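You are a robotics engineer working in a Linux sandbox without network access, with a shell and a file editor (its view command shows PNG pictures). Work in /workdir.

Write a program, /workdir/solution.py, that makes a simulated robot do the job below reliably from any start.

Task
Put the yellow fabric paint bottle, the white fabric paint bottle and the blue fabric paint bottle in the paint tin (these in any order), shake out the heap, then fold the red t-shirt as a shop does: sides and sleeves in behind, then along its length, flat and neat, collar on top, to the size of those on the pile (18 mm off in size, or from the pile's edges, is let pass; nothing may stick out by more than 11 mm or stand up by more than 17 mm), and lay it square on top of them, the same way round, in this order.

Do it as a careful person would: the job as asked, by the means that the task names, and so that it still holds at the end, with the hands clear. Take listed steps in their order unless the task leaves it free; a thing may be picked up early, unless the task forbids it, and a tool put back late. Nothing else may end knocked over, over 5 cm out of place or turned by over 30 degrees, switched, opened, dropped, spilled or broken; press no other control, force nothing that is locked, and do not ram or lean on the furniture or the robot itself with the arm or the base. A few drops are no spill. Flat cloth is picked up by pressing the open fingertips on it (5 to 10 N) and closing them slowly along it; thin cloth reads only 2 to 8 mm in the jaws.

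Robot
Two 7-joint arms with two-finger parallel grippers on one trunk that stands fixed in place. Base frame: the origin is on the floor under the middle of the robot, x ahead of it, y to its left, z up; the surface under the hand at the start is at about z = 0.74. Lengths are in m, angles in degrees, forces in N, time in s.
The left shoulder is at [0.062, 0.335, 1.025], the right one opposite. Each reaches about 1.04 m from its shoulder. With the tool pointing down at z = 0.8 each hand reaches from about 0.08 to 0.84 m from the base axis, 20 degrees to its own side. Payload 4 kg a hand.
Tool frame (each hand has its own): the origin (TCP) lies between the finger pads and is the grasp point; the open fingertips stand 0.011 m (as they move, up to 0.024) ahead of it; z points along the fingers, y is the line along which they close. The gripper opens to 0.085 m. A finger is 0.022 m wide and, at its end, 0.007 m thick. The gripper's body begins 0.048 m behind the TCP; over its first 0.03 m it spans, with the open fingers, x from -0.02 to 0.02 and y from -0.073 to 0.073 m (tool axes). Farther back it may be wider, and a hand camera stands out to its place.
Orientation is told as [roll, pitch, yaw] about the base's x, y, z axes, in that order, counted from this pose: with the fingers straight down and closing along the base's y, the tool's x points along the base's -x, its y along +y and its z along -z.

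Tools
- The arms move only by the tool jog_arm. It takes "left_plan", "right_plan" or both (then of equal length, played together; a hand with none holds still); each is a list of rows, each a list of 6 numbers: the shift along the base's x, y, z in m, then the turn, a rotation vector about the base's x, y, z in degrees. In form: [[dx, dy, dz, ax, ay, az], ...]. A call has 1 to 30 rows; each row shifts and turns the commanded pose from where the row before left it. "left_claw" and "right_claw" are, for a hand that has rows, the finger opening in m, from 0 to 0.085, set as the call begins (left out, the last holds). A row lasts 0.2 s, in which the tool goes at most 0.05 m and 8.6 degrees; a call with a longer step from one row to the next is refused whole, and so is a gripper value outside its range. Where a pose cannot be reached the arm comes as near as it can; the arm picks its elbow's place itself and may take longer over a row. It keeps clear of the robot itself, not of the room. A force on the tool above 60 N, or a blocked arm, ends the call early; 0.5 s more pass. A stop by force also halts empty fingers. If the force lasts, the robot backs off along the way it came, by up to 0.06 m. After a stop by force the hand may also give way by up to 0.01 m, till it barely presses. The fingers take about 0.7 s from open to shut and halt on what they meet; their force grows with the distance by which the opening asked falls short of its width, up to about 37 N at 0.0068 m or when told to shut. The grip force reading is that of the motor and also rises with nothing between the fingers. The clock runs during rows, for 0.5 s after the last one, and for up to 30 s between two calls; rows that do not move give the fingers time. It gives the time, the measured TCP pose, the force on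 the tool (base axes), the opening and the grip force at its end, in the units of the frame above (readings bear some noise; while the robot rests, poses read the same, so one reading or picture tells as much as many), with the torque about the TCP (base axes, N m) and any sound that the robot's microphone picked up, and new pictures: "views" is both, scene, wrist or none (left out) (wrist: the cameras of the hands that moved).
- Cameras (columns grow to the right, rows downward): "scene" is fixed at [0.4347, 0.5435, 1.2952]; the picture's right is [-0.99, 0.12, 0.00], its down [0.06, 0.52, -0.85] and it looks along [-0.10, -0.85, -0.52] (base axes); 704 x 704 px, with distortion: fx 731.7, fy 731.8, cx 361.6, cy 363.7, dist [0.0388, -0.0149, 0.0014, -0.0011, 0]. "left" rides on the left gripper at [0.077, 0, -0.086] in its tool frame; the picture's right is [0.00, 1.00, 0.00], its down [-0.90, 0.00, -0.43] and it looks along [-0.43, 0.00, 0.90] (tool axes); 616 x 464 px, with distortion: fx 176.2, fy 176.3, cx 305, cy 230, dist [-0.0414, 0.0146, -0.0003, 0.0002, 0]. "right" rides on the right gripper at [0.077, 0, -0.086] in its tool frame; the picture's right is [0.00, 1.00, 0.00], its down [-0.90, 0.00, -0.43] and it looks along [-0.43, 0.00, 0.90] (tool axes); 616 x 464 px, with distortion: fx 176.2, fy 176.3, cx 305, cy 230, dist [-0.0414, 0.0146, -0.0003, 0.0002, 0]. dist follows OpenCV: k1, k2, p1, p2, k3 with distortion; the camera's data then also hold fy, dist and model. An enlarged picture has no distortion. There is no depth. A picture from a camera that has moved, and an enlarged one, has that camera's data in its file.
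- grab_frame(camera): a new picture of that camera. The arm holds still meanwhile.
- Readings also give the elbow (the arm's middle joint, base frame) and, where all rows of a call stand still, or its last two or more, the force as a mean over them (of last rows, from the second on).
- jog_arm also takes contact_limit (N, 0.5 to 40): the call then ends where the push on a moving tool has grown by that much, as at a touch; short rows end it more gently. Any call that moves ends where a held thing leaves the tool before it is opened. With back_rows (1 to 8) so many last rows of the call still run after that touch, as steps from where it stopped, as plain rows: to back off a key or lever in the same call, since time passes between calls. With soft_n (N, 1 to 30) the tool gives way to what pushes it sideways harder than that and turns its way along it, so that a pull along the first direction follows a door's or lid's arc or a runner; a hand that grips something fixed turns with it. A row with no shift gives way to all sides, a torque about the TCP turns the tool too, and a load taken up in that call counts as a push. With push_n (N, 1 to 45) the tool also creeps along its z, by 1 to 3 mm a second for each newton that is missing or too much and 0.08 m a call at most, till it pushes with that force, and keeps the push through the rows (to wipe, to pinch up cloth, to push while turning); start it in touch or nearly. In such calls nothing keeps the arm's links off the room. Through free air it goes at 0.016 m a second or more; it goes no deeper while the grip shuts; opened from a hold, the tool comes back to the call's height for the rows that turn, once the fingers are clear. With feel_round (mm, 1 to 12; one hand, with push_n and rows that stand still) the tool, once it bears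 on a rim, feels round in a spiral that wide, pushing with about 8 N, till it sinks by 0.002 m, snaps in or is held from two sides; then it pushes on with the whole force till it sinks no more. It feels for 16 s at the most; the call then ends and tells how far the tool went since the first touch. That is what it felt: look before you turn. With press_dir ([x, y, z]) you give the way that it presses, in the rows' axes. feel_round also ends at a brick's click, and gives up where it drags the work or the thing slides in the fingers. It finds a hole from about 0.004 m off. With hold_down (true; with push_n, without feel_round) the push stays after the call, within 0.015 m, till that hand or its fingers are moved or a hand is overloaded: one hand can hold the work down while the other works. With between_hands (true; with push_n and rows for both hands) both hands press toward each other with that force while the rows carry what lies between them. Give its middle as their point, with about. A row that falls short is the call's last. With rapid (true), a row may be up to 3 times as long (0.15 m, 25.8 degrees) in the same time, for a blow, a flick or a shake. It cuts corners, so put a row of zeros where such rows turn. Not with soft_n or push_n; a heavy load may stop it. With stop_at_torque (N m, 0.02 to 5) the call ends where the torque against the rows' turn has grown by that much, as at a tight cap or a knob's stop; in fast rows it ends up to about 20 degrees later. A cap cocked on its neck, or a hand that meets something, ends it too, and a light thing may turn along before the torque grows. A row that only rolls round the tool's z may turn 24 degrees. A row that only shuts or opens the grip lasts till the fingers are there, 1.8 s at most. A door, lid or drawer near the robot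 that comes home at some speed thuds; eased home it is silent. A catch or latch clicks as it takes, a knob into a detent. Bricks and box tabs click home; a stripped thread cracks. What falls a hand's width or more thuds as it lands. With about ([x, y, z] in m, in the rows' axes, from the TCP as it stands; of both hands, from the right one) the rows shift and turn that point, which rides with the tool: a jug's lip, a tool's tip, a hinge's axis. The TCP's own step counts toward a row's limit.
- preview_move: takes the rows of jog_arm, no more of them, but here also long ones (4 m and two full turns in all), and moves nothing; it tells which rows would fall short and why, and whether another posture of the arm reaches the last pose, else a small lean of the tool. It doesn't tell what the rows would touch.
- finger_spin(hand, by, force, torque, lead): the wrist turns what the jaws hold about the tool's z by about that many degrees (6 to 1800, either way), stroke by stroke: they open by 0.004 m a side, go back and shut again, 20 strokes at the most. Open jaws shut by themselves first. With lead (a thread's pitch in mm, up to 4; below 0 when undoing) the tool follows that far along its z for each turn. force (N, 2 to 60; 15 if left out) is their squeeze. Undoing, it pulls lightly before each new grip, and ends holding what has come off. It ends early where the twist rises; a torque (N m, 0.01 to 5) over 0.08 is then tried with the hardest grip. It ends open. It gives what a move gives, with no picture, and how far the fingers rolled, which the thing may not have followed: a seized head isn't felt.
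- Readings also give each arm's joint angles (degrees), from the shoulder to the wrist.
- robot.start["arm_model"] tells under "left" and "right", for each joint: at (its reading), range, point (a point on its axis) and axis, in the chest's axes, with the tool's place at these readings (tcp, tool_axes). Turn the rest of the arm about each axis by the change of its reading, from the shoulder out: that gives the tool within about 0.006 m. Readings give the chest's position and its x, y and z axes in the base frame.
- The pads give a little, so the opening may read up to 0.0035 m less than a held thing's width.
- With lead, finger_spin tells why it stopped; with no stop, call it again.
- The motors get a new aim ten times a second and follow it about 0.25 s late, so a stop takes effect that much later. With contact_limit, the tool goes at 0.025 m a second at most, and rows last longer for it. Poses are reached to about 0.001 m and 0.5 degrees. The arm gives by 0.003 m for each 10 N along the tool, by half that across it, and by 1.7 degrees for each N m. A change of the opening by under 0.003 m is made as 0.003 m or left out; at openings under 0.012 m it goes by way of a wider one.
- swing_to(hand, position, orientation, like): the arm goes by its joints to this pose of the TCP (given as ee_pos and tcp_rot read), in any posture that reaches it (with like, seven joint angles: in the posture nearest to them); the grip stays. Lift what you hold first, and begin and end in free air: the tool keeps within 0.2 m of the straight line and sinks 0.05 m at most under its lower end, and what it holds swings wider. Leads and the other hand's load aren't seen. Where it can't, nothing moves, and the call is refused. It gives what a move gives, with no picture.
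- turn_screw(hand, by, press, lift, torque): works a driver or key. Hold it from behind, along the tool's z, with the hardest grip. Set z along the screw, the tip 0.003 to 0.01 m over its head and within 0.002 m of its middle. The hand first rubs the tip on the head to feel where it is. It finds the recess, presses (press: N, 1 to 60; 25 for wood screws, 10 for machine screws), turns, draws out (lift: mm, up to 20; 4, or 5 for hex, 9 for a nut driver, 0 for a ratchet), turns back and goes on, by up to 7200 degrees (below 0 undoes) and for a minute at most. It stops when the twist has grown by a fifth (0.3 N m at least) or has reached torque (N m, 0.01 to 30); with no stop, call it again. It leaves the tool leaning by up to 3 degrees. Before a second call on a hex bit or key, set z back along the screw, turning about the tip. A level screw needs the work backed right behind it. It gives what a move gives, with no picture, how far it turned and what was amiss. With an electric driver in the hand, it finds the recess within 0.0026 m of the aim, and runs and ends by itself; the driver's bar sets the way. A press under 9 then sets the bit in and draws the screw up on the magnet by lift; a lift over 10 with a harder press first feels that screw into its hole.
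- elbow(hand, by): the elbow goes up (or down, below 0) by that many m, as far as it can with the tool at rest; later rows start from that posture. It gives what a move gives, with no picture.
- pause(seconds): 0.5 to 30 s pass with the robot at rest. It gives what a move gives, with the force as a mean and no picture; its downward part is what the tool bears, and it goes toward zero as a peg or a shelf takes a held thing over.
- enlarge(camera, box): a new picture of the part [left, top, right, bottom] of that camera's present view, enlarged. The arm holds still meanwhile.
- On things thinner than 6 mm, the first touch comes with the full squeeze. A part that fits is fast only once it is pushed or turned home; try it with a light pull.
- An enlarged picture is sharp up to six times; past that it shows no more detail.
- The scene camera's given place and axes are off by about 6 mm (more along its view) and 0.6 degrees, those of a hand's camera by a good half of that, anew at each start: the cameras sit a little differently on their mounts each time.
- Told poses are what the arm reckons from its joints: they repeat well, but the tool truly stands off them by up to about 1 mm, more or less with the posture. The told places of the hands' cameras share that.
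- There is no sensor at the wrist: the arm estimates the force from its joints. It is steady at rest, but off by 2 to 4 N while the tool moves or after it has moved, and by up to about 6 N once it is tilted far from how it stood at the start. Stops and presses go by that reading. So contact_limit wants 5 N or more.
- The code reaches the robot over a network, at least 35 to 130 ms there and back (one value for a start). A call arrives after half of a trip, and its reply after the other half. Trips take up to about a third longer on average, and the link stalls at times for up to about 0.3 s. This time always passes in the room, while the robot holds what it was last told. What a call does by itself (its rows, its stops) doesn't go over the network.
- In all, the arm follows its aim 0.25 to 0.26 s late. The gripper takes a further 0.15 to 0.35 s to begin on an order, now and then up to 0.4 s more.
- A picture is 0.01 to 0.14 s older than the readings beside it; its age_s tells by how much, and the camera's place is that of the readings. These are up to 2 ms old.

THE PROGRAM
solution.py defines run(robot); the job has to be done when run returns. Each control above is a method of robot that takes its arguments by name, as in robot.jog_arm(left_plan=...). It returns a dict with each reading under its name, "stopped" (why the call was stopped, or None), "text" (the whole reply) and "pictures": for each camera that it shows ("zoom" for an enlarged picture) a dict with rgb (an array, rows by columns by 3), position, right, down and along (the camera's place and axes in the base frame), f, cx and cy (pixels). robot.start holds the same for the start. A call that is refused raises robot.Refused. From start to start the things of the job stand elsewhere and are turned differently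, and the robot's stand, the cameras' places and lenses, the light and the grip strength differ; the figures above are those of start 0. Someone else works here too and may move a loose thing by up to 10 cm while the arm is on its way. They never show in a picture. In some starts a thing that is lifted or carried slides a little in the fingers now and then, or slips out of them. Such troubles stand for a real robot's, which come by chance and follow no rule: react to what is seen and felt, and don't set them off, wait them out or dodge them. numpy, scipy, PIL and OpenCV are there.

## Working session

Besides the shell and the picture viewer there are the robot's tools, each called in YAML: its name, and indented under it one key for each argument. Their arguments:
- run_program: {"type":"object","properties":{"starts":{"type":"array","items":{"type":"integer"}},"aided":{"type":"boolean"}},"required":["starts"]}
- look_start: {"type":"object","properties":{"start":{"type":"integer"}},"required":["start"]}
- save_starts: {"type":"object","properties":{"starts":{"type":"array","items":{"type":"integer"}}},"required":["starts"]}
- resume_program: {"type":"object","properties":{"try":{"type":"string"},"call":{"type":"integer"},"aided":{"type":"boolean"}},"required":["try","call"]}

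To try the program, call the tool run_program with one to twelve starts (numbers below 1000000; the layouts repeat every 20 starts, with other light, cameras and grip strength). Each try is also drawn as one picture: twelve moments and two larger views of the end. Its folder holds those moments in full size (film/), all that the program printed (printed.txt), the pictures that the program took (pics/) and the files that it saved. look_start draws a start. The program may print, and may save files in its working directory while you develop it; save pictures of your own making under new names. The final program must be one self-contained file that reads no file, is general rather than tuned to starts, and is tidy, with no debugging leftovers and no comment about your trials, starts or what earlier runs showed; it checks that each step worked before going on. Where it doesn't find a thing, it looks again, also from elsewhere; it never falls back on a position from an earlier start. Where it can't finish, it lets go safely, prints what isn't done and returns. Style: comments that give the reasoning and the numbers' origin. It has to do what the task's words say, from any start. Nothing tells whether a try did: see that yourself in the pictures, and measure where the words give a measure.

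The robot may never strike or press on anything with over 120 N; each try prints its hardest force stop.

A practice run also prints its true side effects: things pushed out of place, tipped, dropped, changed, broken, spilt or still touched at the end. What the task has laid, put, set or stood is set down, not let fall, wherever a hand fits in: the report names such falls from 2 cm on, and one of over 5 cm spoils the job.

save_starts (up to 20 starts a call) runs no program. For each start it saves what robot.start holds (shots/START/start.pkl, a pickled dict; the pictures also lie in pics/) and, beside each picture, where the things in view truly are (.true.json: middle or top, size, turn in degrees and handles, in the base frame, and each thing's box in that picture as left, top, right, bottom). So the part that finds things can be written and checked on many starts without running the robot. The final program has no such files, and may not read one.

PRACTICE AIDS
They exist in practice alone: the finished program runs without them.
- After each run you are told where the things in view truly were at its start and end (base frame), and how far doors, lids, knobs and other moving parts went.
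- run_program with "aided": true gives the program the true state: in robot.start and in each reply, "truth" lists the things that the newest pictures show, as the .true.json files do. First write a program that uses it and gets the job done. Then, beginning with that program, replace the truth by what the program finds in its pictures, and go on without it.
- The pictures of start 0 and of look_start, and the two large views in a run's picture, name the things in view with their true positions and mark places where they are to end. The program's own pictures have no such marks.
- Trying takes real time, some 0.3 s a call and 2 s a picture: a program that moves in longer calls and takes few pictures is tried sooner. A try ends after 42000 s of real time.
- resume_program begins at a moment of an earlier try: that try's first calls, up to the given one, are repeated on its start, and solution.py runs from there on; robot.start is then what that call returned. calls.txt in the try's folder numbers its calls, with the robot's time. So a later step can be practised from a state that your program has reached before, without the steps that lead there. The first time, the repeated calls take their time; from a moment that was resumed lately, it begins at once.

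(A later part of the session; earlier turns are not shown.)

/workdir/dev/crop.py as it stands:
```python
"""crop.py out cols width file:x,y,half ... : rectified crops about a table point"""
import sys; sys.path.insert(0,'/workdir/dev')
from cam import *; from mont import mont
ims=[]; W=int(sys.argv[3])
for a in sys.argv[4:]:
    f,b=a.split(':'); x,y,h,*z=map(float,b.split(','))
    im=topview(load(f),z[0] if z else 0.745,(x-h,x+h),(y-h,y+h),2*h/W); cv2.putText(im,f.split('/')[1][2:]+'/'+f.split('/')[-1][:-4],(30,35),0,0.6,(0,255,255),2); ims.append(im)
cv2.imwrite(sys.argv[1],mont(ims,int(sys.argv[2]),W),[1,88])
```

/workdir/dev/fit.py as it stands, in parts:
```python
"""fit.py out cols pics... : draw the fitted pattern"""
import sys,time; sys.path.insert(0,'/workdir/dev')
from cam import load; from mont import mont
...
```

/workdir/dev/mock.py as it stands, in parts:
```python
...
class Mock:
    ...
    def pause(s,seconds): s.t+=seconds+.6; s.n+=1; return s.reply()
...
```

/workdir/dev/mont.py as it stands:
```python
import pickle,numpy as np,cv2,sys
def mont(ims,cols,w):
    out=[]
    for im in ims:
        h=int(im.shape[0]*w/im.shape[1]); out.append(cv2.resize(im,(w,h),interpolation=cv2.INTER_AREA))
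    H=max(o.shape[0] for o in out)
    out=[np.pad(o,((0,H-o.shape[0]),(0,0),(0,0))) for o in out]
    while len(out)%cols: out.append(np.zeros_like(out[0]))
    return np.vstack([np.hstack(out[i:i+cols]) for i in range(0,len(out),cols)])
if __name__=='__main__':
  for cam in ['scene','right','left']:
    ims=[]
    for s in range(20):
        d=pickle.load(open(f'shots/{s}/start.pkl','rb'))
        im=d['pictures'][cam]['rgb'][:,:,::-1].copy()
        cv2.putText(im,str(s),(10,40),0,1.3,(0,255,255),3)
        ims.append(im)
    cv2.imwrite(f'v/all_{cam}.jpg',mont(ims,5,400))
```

View /workdir/v/a.jpg

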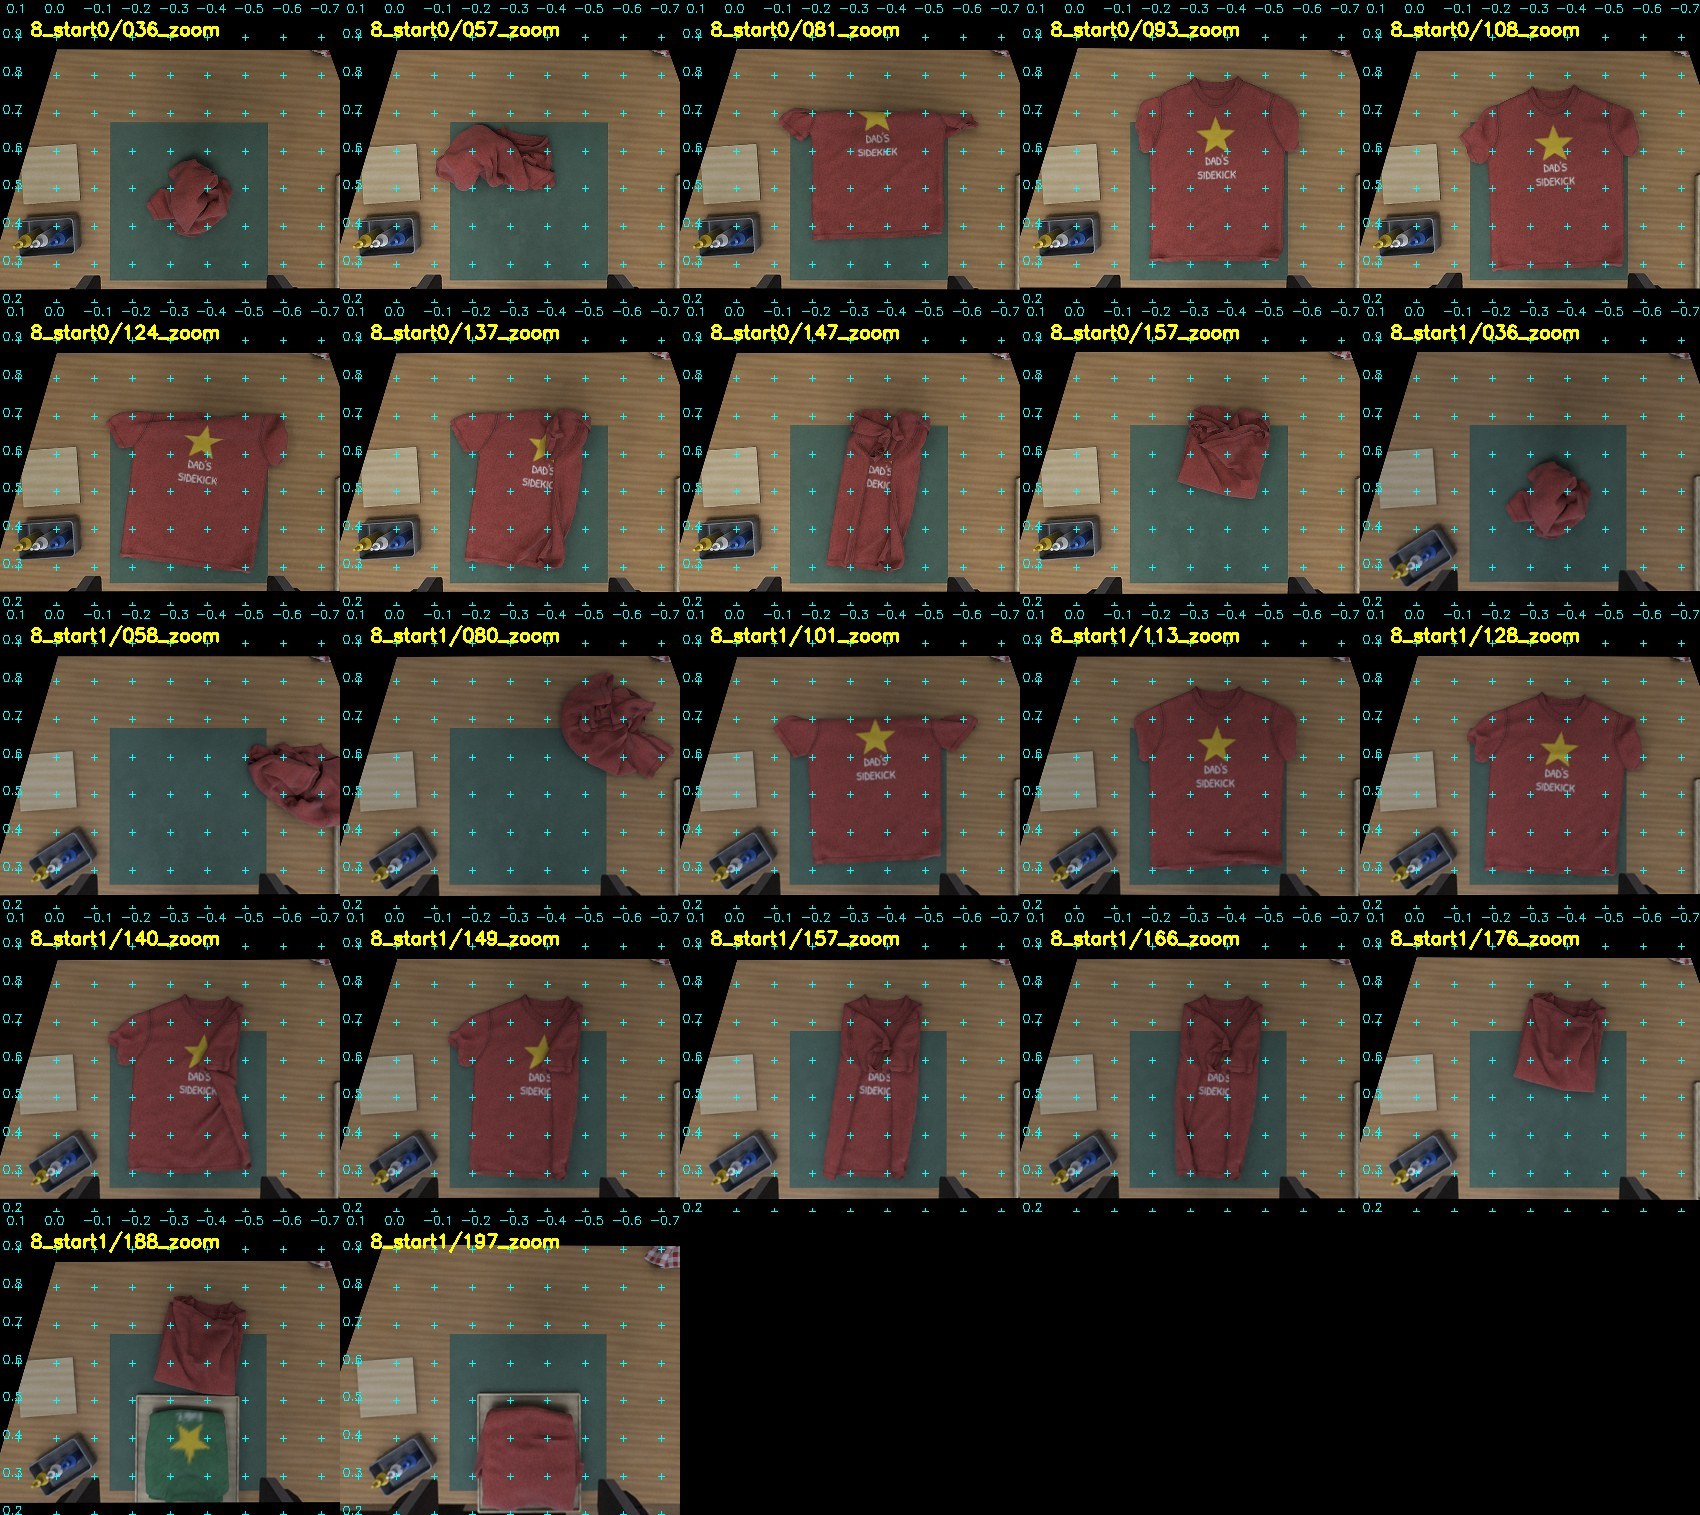

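View /workdir/v/b.jpg

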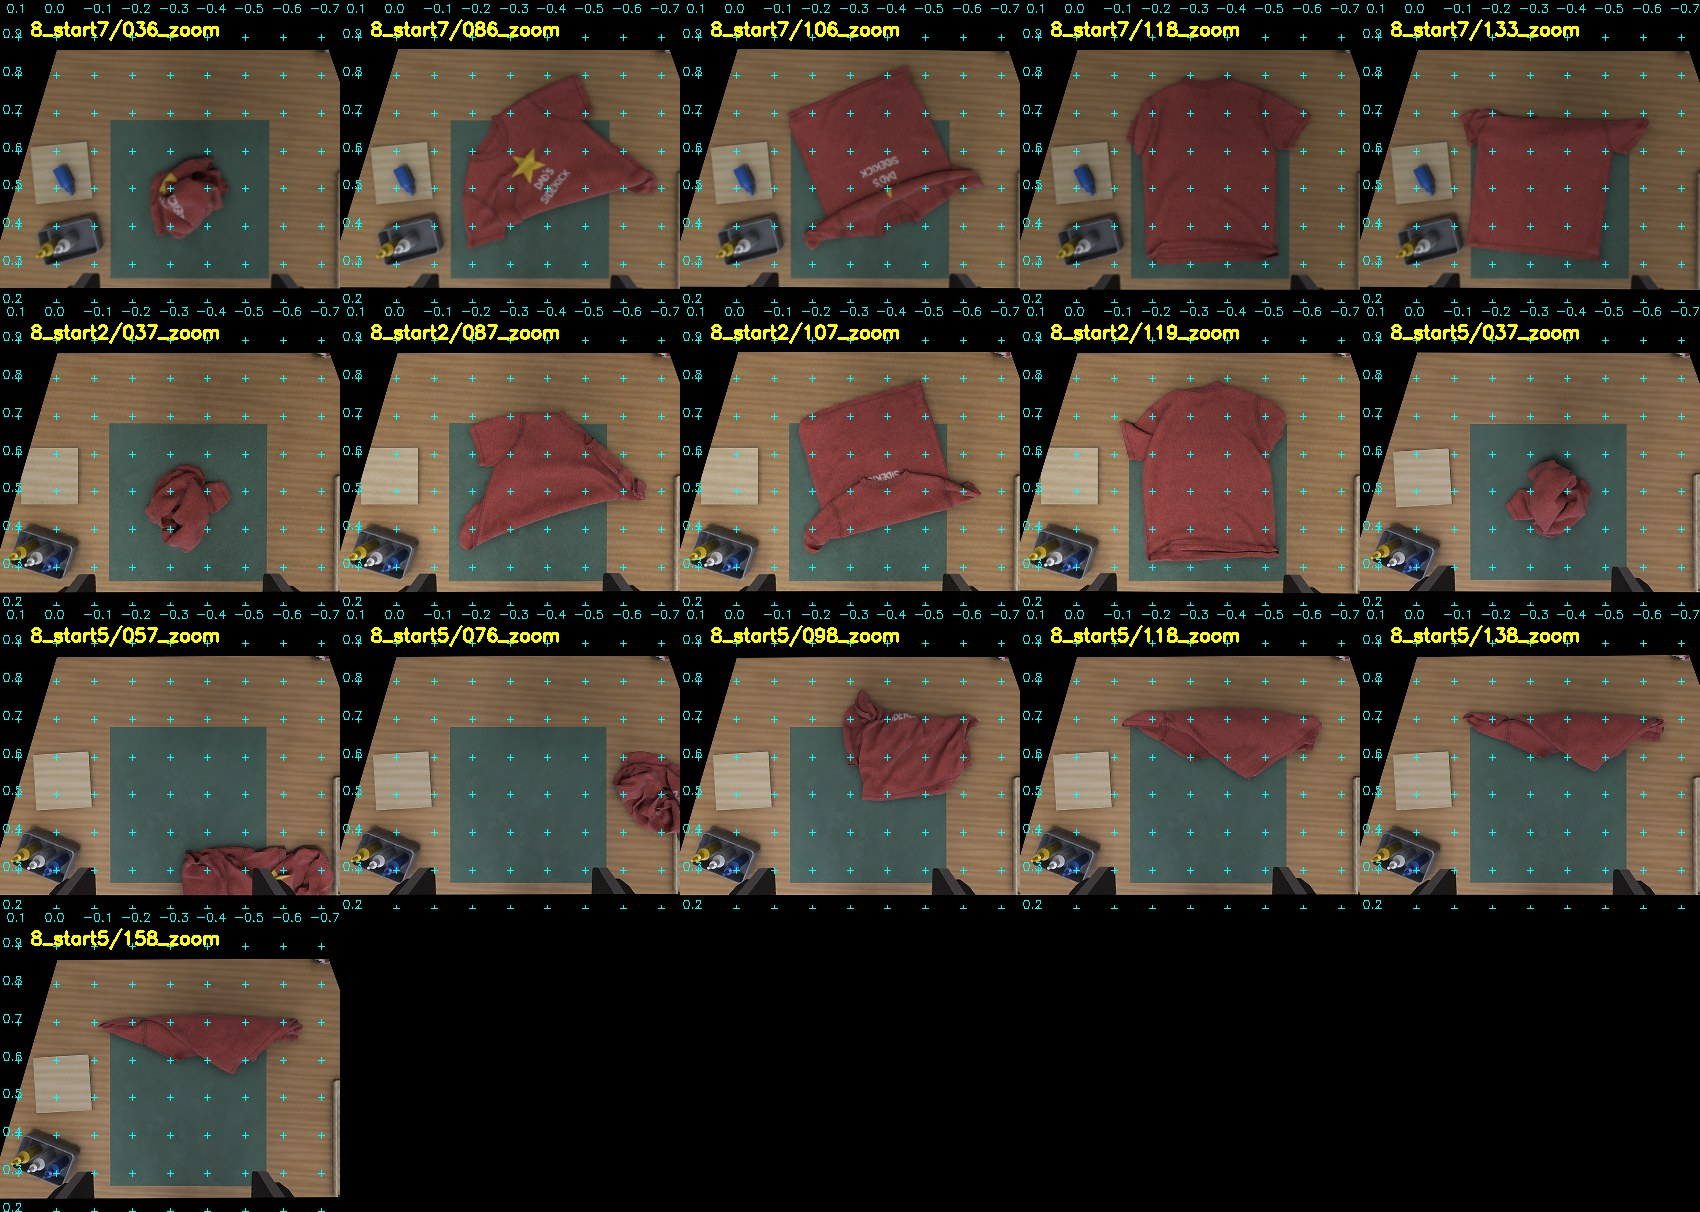

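```bash
cd /workdir && grep -v "shirt \[" runs/008_start7/log.txt | cut -c1-220 | sed -n 1,26p; cat runs/008_start7/printed.txt | head; head -12 runs/008_start7/calls.txt; which gcc cc g++ clang tcc; python3 -c "import numba" ; nproc
cat > solution.py <<'E'
import time,os
def run(robot):
    f=open('log.txt','a'); print(os.getcwd(),time.time(),file=f,flush=True)
    for k in range(3): robot.pause(seconds=2)
    print(time.time(),file=f,flush=True)
E
```

```text
1 swing t=8.1 real=22   | l [0.5, 0.2, 1.024] F[-0.2, -1.1, -2.3] w0.0853
2 swing t=17.7 real=49   | r [0.45, -0.68, 1.074] F[0.1, 0.2, 0.4] w0.0853
3 grab_frame right
4 grab_frame left
5 jog_a t=20.2 real=60 {'left_claw': 0.06}  | l [0.497, 0.027, 0.791] F[0.1, -0.8, -0.7] w0.0603
6 jog_a t=21.6 real=64 {'left_claw': 0.026}  | l [0.496, 0.028, 0.791] F[0.1, 0.3, -1.0] w0.0295
7 jog_a t=23.8 real=73   | l [0.36, -0.006, 0.789] F[-0.7, -0.7, -0.4] w0.0295
8 jog_a t=24.9 real=78 {'left_claw': 0.046}  | l [0.36, -0.006, 0.789] F[-0.2, -1.4, -1.4] w0.0456
9 jog_a t=26.1 real=81   | l [0.361, -0.008, 0.871] F[-1.7, -1.0, -0.6] w0.0456
10 jog_a t=27.8 real=86 {'left_claw': 0.06}  | l [0.51, -0.061, 0.789] F[-0.5, -1.8, -0.8] w0.0596
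11 jog_a t=29.1 real=92 {'left_claw': 0.026}  | l [0.51, -0.061, 0.79] F[-0.7, -1.7, -0.8] w0.0295
12 jog_a t=30.7 real=102   | l [0.37, -0.046, 0.79] F[-0.3, -2.1, -1.2] w0.0295
13 jog_a t=31.8 real=106 {'left_claw': 0.046}  | l [0.37, -0.046, 0.79] F[-0.6, -1.3, -1.2] w0.0456
14 jog_a t=33.0 real=110   | l [0.37, -0.046, 0.87] F[-0.2, 0.3, -2.0] w0.0456
15 jog_a t=35.1 real=117 {'left_claw': 0.06}  | l [0.585, -0.008, 0.789] F[0.2, -0.3, -0.8] w0.0608
16 jog_a t=36.4 real=122 {'left_claw': 0.026}  | l [0.585, -0.008, 0.789] F[0.1, -0.3, -0.8] w0.0295
17 jog_a t=37.7 real=127  stopped in row 4 (left hand): the held thing left the tool; the commanded pose is now the measured one | l [0.482, -0.046, 0.841] F[0.9, -0.6, 0.5] w0.0256
18 jog_a t=38.7 real=130 {'left_claw': 0.046}  | l [0.481, -0.046, 0.841] F[0.0, -0.9, -0.5] w0.0468
19 jog_a t=39.8 real=133   | l [0.38, -0.085, 0.871] F[-1.5, -2.5, -1.4] w0.0468
20 jog_a t=42.0 real=138   | l [0.5, 0.201, 1.023] F[0.2, -0.2, -0.9] w0.0468
21 jog_a t=44.0 real=143 {'right_claw': 0.022}  | r [0.455, -0.538, 0.786] F[-1.0, 1.1, -0.1] w0.022
22 jog_a t=45.1 real=145 {'contact_limit': 8}  | r [0.455, -0.537, 0.771] F[-1.0, 0.2, 2.8] w0.022
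23 jog_a t=46.5 real=151 {'right_claw': 0}  | r [0.455, -0.537, 0.771] F[-1.3, 0.5, 2.2] w0.0048
24 jog_a t=49.2 real=166   | r [0.39, -0.737, 0.771] F[-1.0, -2.5, -0.4] w0.0048
25 jog_a t=51.1 real=174 {'right_claw': 0.022}  | r [0.39, -0.738, 0.771] F[-0.6, -1.1, -0.9] w0.022
26 jog_a t=52.3 real=177   | r [0.39, -0.737, 0.881] F[0.4, -0.9, 0.5] w0.022
1 8.1 s swing_to
2 17.7 s swing_to
3 17.8 s grab_frame
4 17.9 s grab_frame
5 20.2 s jog_arm
6 21.6 s jog_arm
7 23.8 s jog_arm
8 24.9 s jog_arm
9 26.1 s jog_arm
10 27.8 s jog_arm
11 29.1 s jog_arm
12 30.7 s jog_arm
2which: no gcc in (/usr/local/sbin:/usr/local/bin:/usr/sbin:/usr/bin:/sbin:/bin)
which: no cc in (/usr/local/sbin:/usr/local/bin:/usr/sbin:/usr/bin:/sbin:/bin)
which: no g++ in (/usr/local/sbin:/usr/local/bin:/usr/sbin:/usr/bin:/sbin:/bin)
which: no clang in (/usr/local/sbin:/usr/local/bin:/usr/sbin:/usr/bin:/sbin:/bin)
which: no tcc in (/usr/local/sbin:/usr/local/bin:/usr/sbin:/usr/bin:/sbin:/bin)
Traceback (most recent call last):
  File "<string>", line 1, in <module>
    import numba
ModuleNotFoundError: No module named 'numba'
```

resume_program:
  try: "008_start6"
  call: 2
  aided: true

```text
start 6: the program ran to its end; ended at 26 s after 3 calls; force stops 0; side effects: none; picture: runs/009_start6/film.png
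truly, at the start (base frame, m): fabric paint bottle middle [0.495, 0.042, 0.784], turned -87.0 degrees; paint tin top [0.365, -0.006, 0.744], turned -87.0 degrees; fabric paint bottle middle [0.504, -0.047, 0.784], turned -87.0 degrees; fabric paint bottle middle [0.582, 0.002, 0.784], turned -87.0 degrees; red t-shirt middle [0.485, -0.362, 0.777], its own corners (two of the hem, then the upper outer ends) [[0.497, -0.43, 0.742], [0.467, -0.385, 0.742], [0.475, -0.252, 0.741], [0.548, -0.376, 0.745]], the middle of its top edge [0.492, -0.328, 0.798], 16% lying open; paint tin middle [0.365, -0.006, 0.757], turned -87.0 degrees; mixing board middle [0.537, -0.001, 0.742], turned -87.0 degrees; folded green t-shirt middle [0.432, -0.684, 0.777], turned -93.0 degrees; folded blue t-shirt middle [0.438, -0.685, 0.756], turned -94.0 degrees; shirt tray middle [0.436, -0.684, 0.747], turned -93.0 degrees
truly, at the end (base frame, m): fabric paint bottle middle [0.495, 0.042, 0.784], turned -87.0 degrees; paint tin top [0.365, -0.006, 0.744], turned -87.0 degrees; fabric paint bottle middle [0.504, -0.047, 0.784], turned -87.0 degrees; fabric paint bottle middle [0.582, 0.002, 0.784], turned -87.0 degrees; red t-shirt middle [0.485, -0.362, 0.777], its own corners (two of the hem, then the upper outer ends) [[0.497, -0.43, 0.742], [0.467, -0.385, 0.742], [0.475, -0.252, 0.741], [0.548, -0.376, 0.745]], the middle of its top edge [0.492, -0.328, 0.798], 16% lying open; folded green t-shirt middle [0.432, -0.684, 0.777], turned -93.0 degrees; folded blue t-shirt middle [0.438, -0.685, 0.756], turned -94.0 degrees; shirt tray middle [0.436, -0.684, 0.747], turned -93.0 degrees; mixing board middle [0.537, -0.001, 0.742], turned -87.0 degrees; paint tin middle [0.365,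 -0.006, 0.757], turned -87.0 degrees
```

resume_program:
  try: "008_start7"
  call: 2
  aided: true

```text
start 7: the program ran to its end; ended at 25 s after 3 calls; force stops 0; side effects: none; picture: runs/010_start7/film.png
truly, at the start (base frame, m): fabric paint bottle middle [0.496, 0.028, 0.784], turned -84.0 degrees; paint tin top [0.37, -0.046, 0.744], turned -76.0 degrees; fabric paint bottle middle [0.51, -0.061, 0.784], turned -84.0 degrees; fabric paint bottle middle [0.585, -0.008, 0.784], turned -84.0 degrees; red t-shirt middle [0.484, -0.34, 0.775], its own corners (two of the hem, then the upper outer ends) [[0.404, -0.335, 0.742], [0.479, -0.317, 0.741], [0.501, -0.438, 0.741], [0.423, -0.267, 0.743]], the middle of its top edge [0.575, -0.393, 0.741], 17% lying open; mixing board middle [0.54, -0.013, 0.742], turned -84.0 degrees; folded green t-shirt middle [0.437, -0.669, 0.777], turned -96.0 degrees; folded blue t-shirt middle [0.443, -0.673, 0.756], turned -97.0 degrees; shirt tray middle [0.441, -0.67, 0.747], turned -96.0 degrees; paint tin middle [0.37, -0.046, 0.757], turned -76.0 degrees
truly, at the end (base frame, m): fabric paint bottle middle [0.496, 0.028, 0.784], turned -84.0 degrees; paint tin top [0.37, -0.046, 0.744], turned -76.0 degrees; fabric paint bottle middle [0.51, -0.061, 0.784], turned -84.0 degrees; fabric paint bottle middle [0.585, -0.008, 0.784], turned -84.0 degrees; red t-shirt middle [0.484, -0.34, 0.775], its own corners (two of the hem, then the upper outer ends) [[0.404, -0.335, 0.742], [0.479, -0.317, 0.741], [0.501, -0.438, 0.741], [0.423, -0.267, 0.743]], the middle of its top edge [0.575, -0.393, 0.741], 17% lying open; folded green t-shirt middle [0.437, -0.669, 0.777], turned -96.0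 degrees; folded blue t-shirt middle [0.443, -0.673, 0.756], turned -97.0 degrees; shirt tray middle [0.441, -0.67, 0.747], turned -96.0 degrees; mixing board middle [0.54, -0.013, 0.742], turned -84.0 degrees; paint tin middle [0.37, -0.046, 0.757], turned -76.0 degrees
```

```bash
cd /workdir && cat runs/009_start6/log.txt runs/010_start7/log.txt; P=runs/008_start6/pics; python3 dev/crop.py v/a.jpg 3 560 $P/093_zoom.png:0.66,-0.35,0.3 $P/105_zoom.png:0.54,-0.35,0.27 $P/116_zoom.png:0.54,-0.345,0.27 $P/126_zoom.png:0.65,-0.345,0.17,0.76 $P/148_zoom.png:0.36,-0.345,0.18,0.805 runs/008_start1/pics/198_zoom.png:0.36,-0.345,0.18,0.805
```

```text
/workdir/runs/009_start6 1798685846.4325354
1798685862.9076426
/workdir/runs/010_start7 1798686003.2512445
1798686030.5311852
```

View /workdir/v/a.jpg

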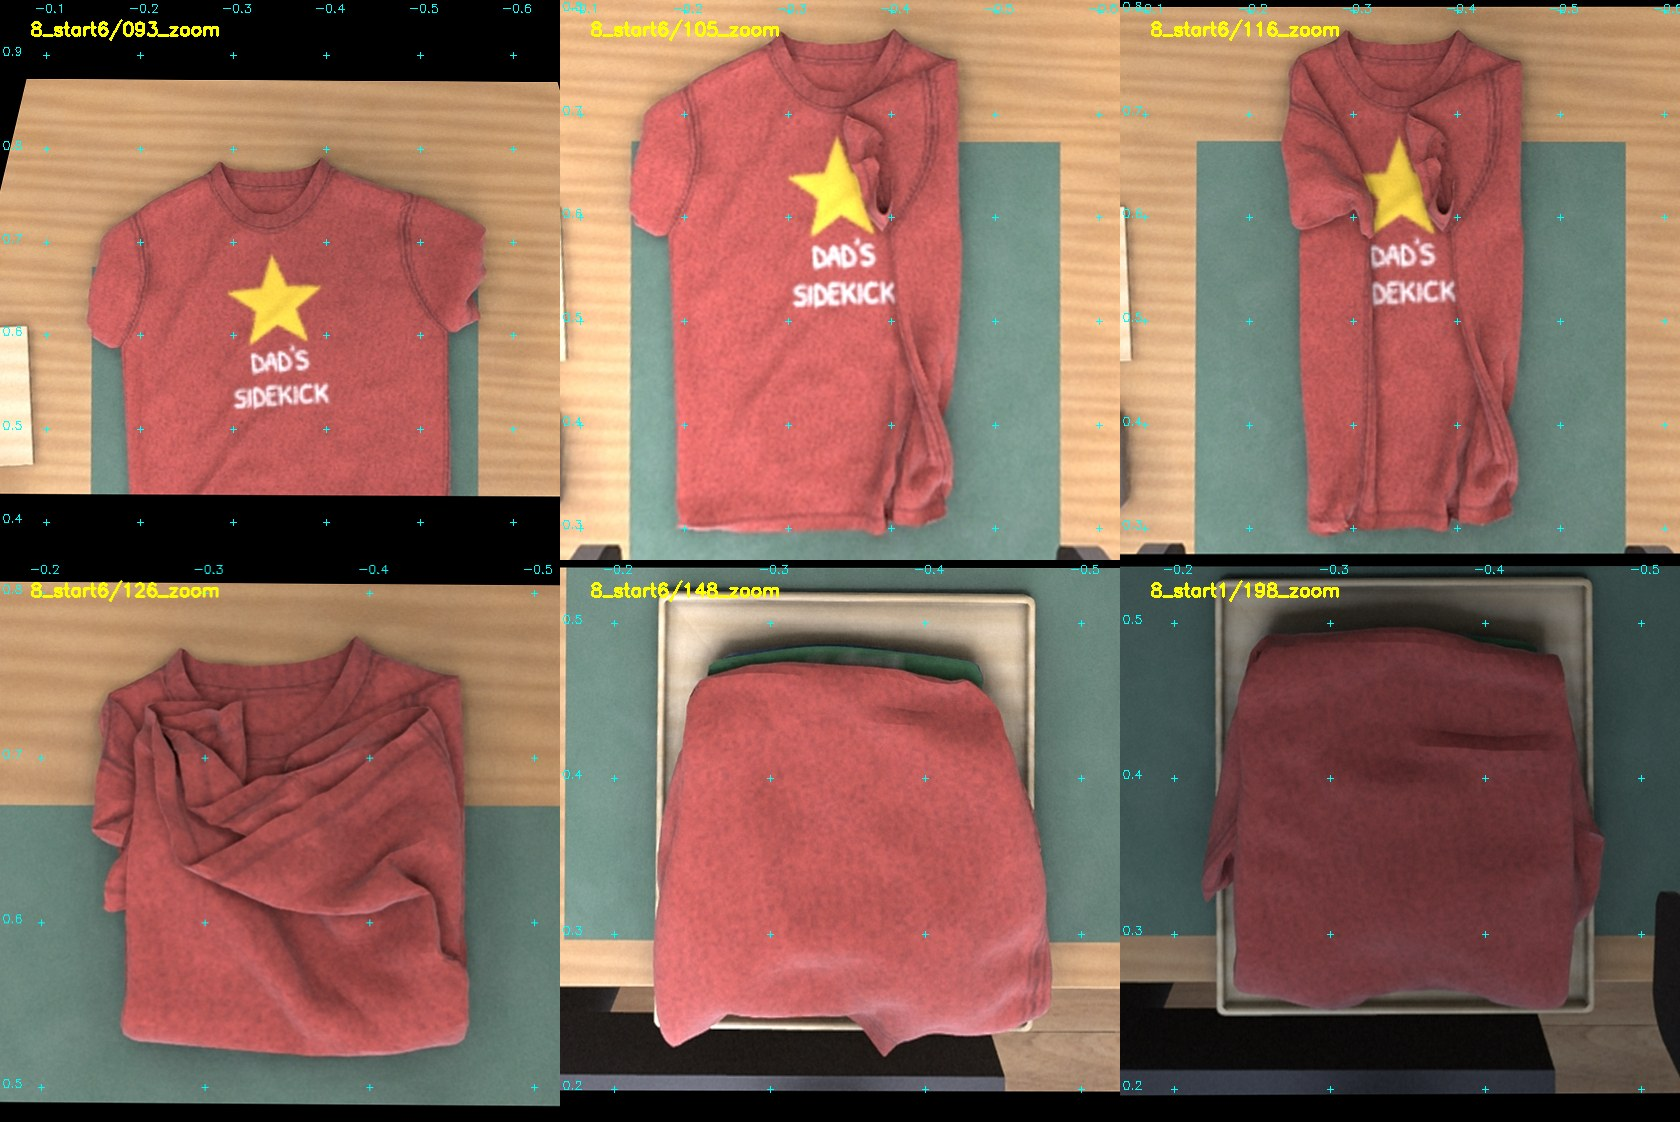

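```bash
cd /workdir && P=runs/008_start6/pics; cat > dev/wr.py <<'E'
"""wr.py out cols width files: the fingertip part of wrist pictures, enlarged"""
import sys,cv2; sys.path.insert(0,'/workdir/dev')
from mont import mont
ims=[]
for f in sys.argv[4:]:
    im=cv2.imread(f)
    if 'scene' not in f: im=cv2.resize(im[120:400,130:480],None,fx=2,fy=2,interpolation=cv2.INTER_CUBIC)
    else: im=cv2.resize(im,(700,700))[70:630]
    cv2.putText(im,f[5:].replace('pics/','')[:-4],(5,24),0,0.8,(0,255,255),2); ims.append(im)
cv2.imwrite(sys.argv[1],mont(ims,int(sys.argv[2]),int(sys.argv[3])),[1,88])
E
python3 dev/wr.py v/a.jpg 4 420 $P/099_left.png $P/099_right.png $P/101_left.png $P/101_right.png $P/120_left.png $P/120_right.png $P/121_left.png $P/121_right.png $P/141_left.png $P/141_right.png $P/142_left.png $P/142_scene.png $P/083_left.png $P/083_right.png $P/084_left.png $P/084_scene.png
```

```text
(no output)
```

View /workdir/v/a.jpg

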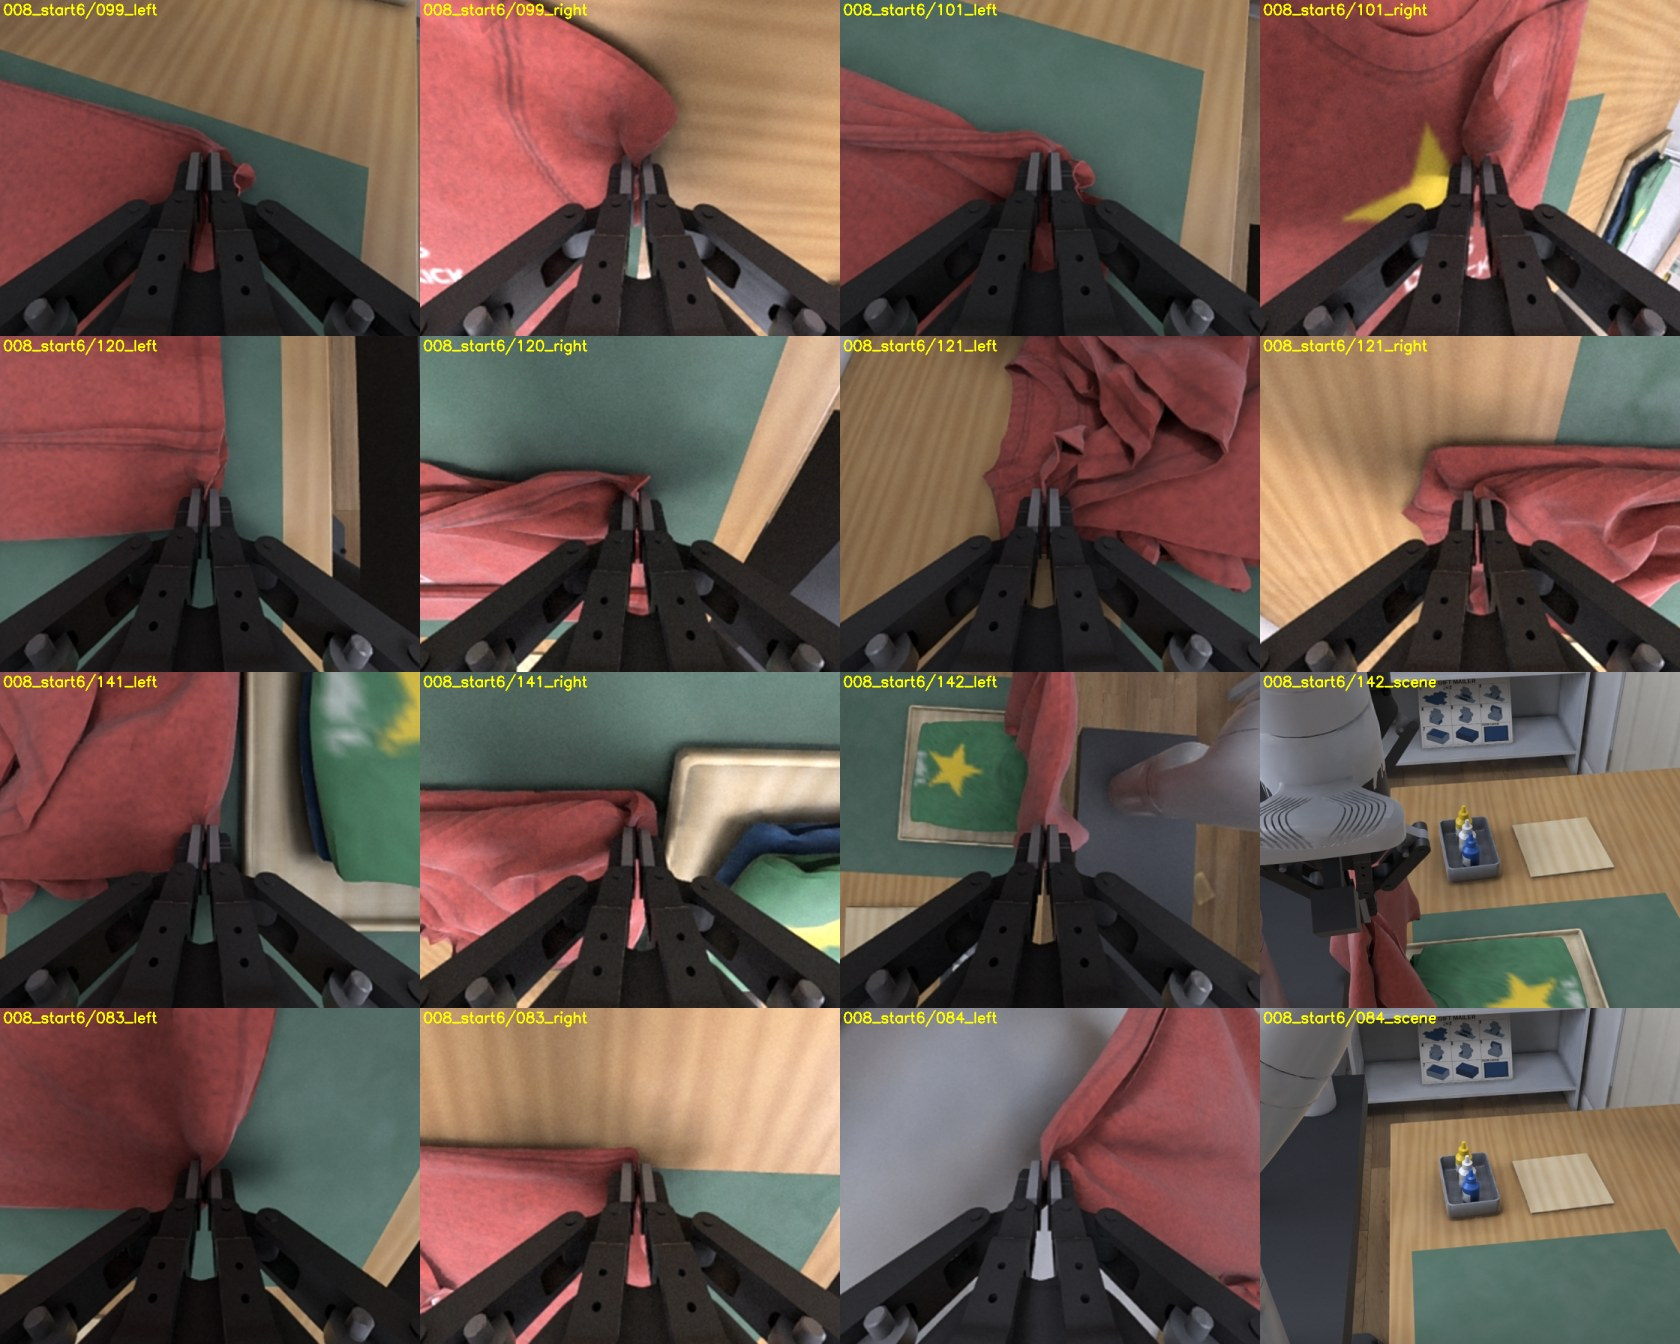

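```bash
cd /workdir && for s in 7 2; do grep -E "STATE|OP|tail|SLIP" runs/008_start$s/log.txt | cut -c1-200; grep -B3 "STATE" runs/008_start$s/log.txt | grep "shirt \[" | tail -3; done; grep -E "HALF|SIDE|STRIP|PACKET|LAID" runs/008_start1/log.txt | cut -c1-250; python3 dev/crop.py v/a.jpg 3 560 runs/008_start7/pics/119_zoom.png:0.62,-0.35,0.3 runs/008_start2/pics/120_zoom.png:0.62,-0.35,0.3 runs/008_start0/pics/094_zoom.png:0.62,-0.35,0.3 runs/008_start1/pics/140_zoom.png:0.53,-0.35,0.27 runs/008_start1/pics/167_zoom.png:0.53,-0.35,0.27 runs/008_start1/pics/177_zoom.png:0.64,-0.37,0.17,0.76
```

```text
STATE area 0.028 fit 0.14 [ 0.179 -0.546] 56.7 hem 0.0/0.0 cuff 0.0/0.6 sh 0.0/0.7 neck 0.0/0.0 False [np.int64(0), np.int64(0)]
OP heap [ 0.48089983 -0.34157625] [ 0.382 -0.266] 0.12447066517741485
tail [ 0.508 -0.398] [ 0.516      -0.41765661] 0.22665652060314298
tail [ 0.686 -0.24 ] [ 0.67742931 -0.26034447] 0.3945973435917373
tail [ 0.658 -0.146] [ 0.66227733 -0.167648  ] 0.47556111066284323
STATE area 0.121 fit 0.57 [ 0.385 -0.611] 55.8 hem 0.0/0.4 cuff 0.3/1.0 sh 1.0/1.0 neck 1.0/1.0 True [np.int64(749), np.int64(819)]
OP right cuff
tail [ 0.806 -0.228] [ 0.7916792  -0.24373935] 0.45609874935028566
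STATE area 0.140 fit 0.52 [ 0.766 -0.286] -157.3 hem 1.0/0.9 cuff 0.1/0.3 sh 0.0/0.0 neck 0.0/0.0 True [np.int64(811), np.int64(77)]
OP hem
STATE area 0.176 fit 0.65 [ 0.333 -0.356] 2.3 hem 0.6/0.5 cuff 0.0/1.0 sh 0.7/1.0 neck 1.0/1.0 False [np.int64(0), np.int64(0)]
OP cuffs
STATE area 0.137 fit 0.51 [ 0.333 -0.304] -6.4 hem 1.0/1.0 cuff 0.0/0.1 sh 0.0/0.0 neck 0.0/0.0 False [np.int64(0), np.int64(0)]
      shirt [[0.819, -0.443, 0.742], [0.69, -0.135, 0.75], [0.372, -0.183, 0.745], [0.501, -0.631, 0.741]] [0.408, -0.424, 0.749] 0.76 0.775 
      shirt [[0.342, -0.525, 0.753], [0.315, -0.203, 0.753], [0.635, -0.142, 0.746], [0.7, -0.607, 0.743]] [0.784, -0.338, 0.742] 0.94 0.776 
      shirt [[0.312, -0.477, 0.754], [0.348, -0.137, 0.743], [0.688, -0.128, 0.757], [0.675, -0.605, 0.747]] [0.663, -0.358, 0.742] 0.74 0.775 
STATE area 0.031 fit 0.16 [ 0.673 -0.628] 100.8 hem 0.0/0.0 cuff 0.8/0.0 sh 0.7/0.0 neck 0.0/0.0 False [np.int64(0), np.int64(0)]
OP heap [ 0.46723349 -0.33815092] [ 0.344 -0.34 ] 0.12324736429362512
tail [ 0.726 -0.342] [ 0.70905913 -0.35601542] 0.3254581938286409
tail [ 0.66  -0.254] [ 0.65543958 -0.27164623] 0.3774033056476842
tail [ 0.566 -0.164] [ 0.55716402 -0.18460317] 0.44651456692066693
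STATE area 0.101 fit 0.31 [ 0.257 -0.323] -20.7 hem 0.1/0.0 cuff 0.9/0.0 sh 1.0/0.0 neck 0.5/0.5 False [np.int64(0), np.int64(0)]
OP heap [ 0.55194832 -0.3777385 ] [ 0.486 -0.654] 0.28402393882756066
tail [ 0.702 -0.202] [ 0.6887551  -0.21907143] 0.43414642131301573
STATE area 0.127 fit 0.50 [ 0.749 -0.315] -162.7 hem 1.0/0.7 cuff 0.0/0.1 sh 0.0/0.0 neck 0.0/0.0 True [np.int64(313), np.int64(0)]
OP hem
STATE area 0.159 fit 0.64 [ 0.325 -0.354] 3.6 hem 0.9/1.0 cuff 0.0/0.0 sh 0.0/1.0 neck 0.8/0.8 False [np.int64(0), np.int64(0)]
      shirt [[0.789, -0.483, 0.758], [0.681, -0.195, 0.745], [0.37, -0.181, 0.747], [0.511, -0.595, 0.766]] [0.53, -0.394, 0.746] 0.69 0.786 
HALF area 0.135 fit 0.46 [ 0.302 -0.356] -4.1 hem 0.9/0.0 cuff 0.0/0.0 sh 1.0/0.1 neck 1.0/1.0 edges [[0.172, 0.174, 0.175, 0.243, 0.207], [-0.152, -0.132, -0.103, -0.094, -0.1]]
SIDE area 0.131 fit 0.40 [ 0.301 -0.361] -3.7 hem 0.7/0.0 cuff 0.1/0.0 sh 1.0/0.1 neck 1.0/1.0 edges [[0.172, 0.174, 0.174, 0.239, 0.209], [-0.087, -0.093, -0.099, -0.096, -0.098]]
HALF area 0.100 fit 0.23 [ 0.299 -0.373] -2.1 hem 0.1/0.0 cuff 0.0/0.0 sh 0.1/0.0 neck 1.0/1.0 edges [[0.145, 0.134, 0.123, 0.113, 0.112], [-0.073, -0.082, -0.093, -0.093, -0.096]]
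SIDE area 0.094 fit 0.20 [ 0.3   -0.381] -1.1 hem 0.1/0.0 cuff 0.0/0.0 sh 0.1/0.1 neck 1.0/1.0 edges [[0.119, 0.123, 0.125, 0.115, 0.115], [-0.057, -0.073, -0.087, -0.091, -0.097]]
STRIP [ 0.53440632 -0.36680265] -4.351081848144531 [0.48613834 0.21171414]
PACKET [ 0.65121264 -0.37804911] -9.1888427734375 [0.24594985 0.21171839]
LAID [ 0.37756235 -0.34538598] -0.7742156982421875 [0.24481549 0.25389574]
```

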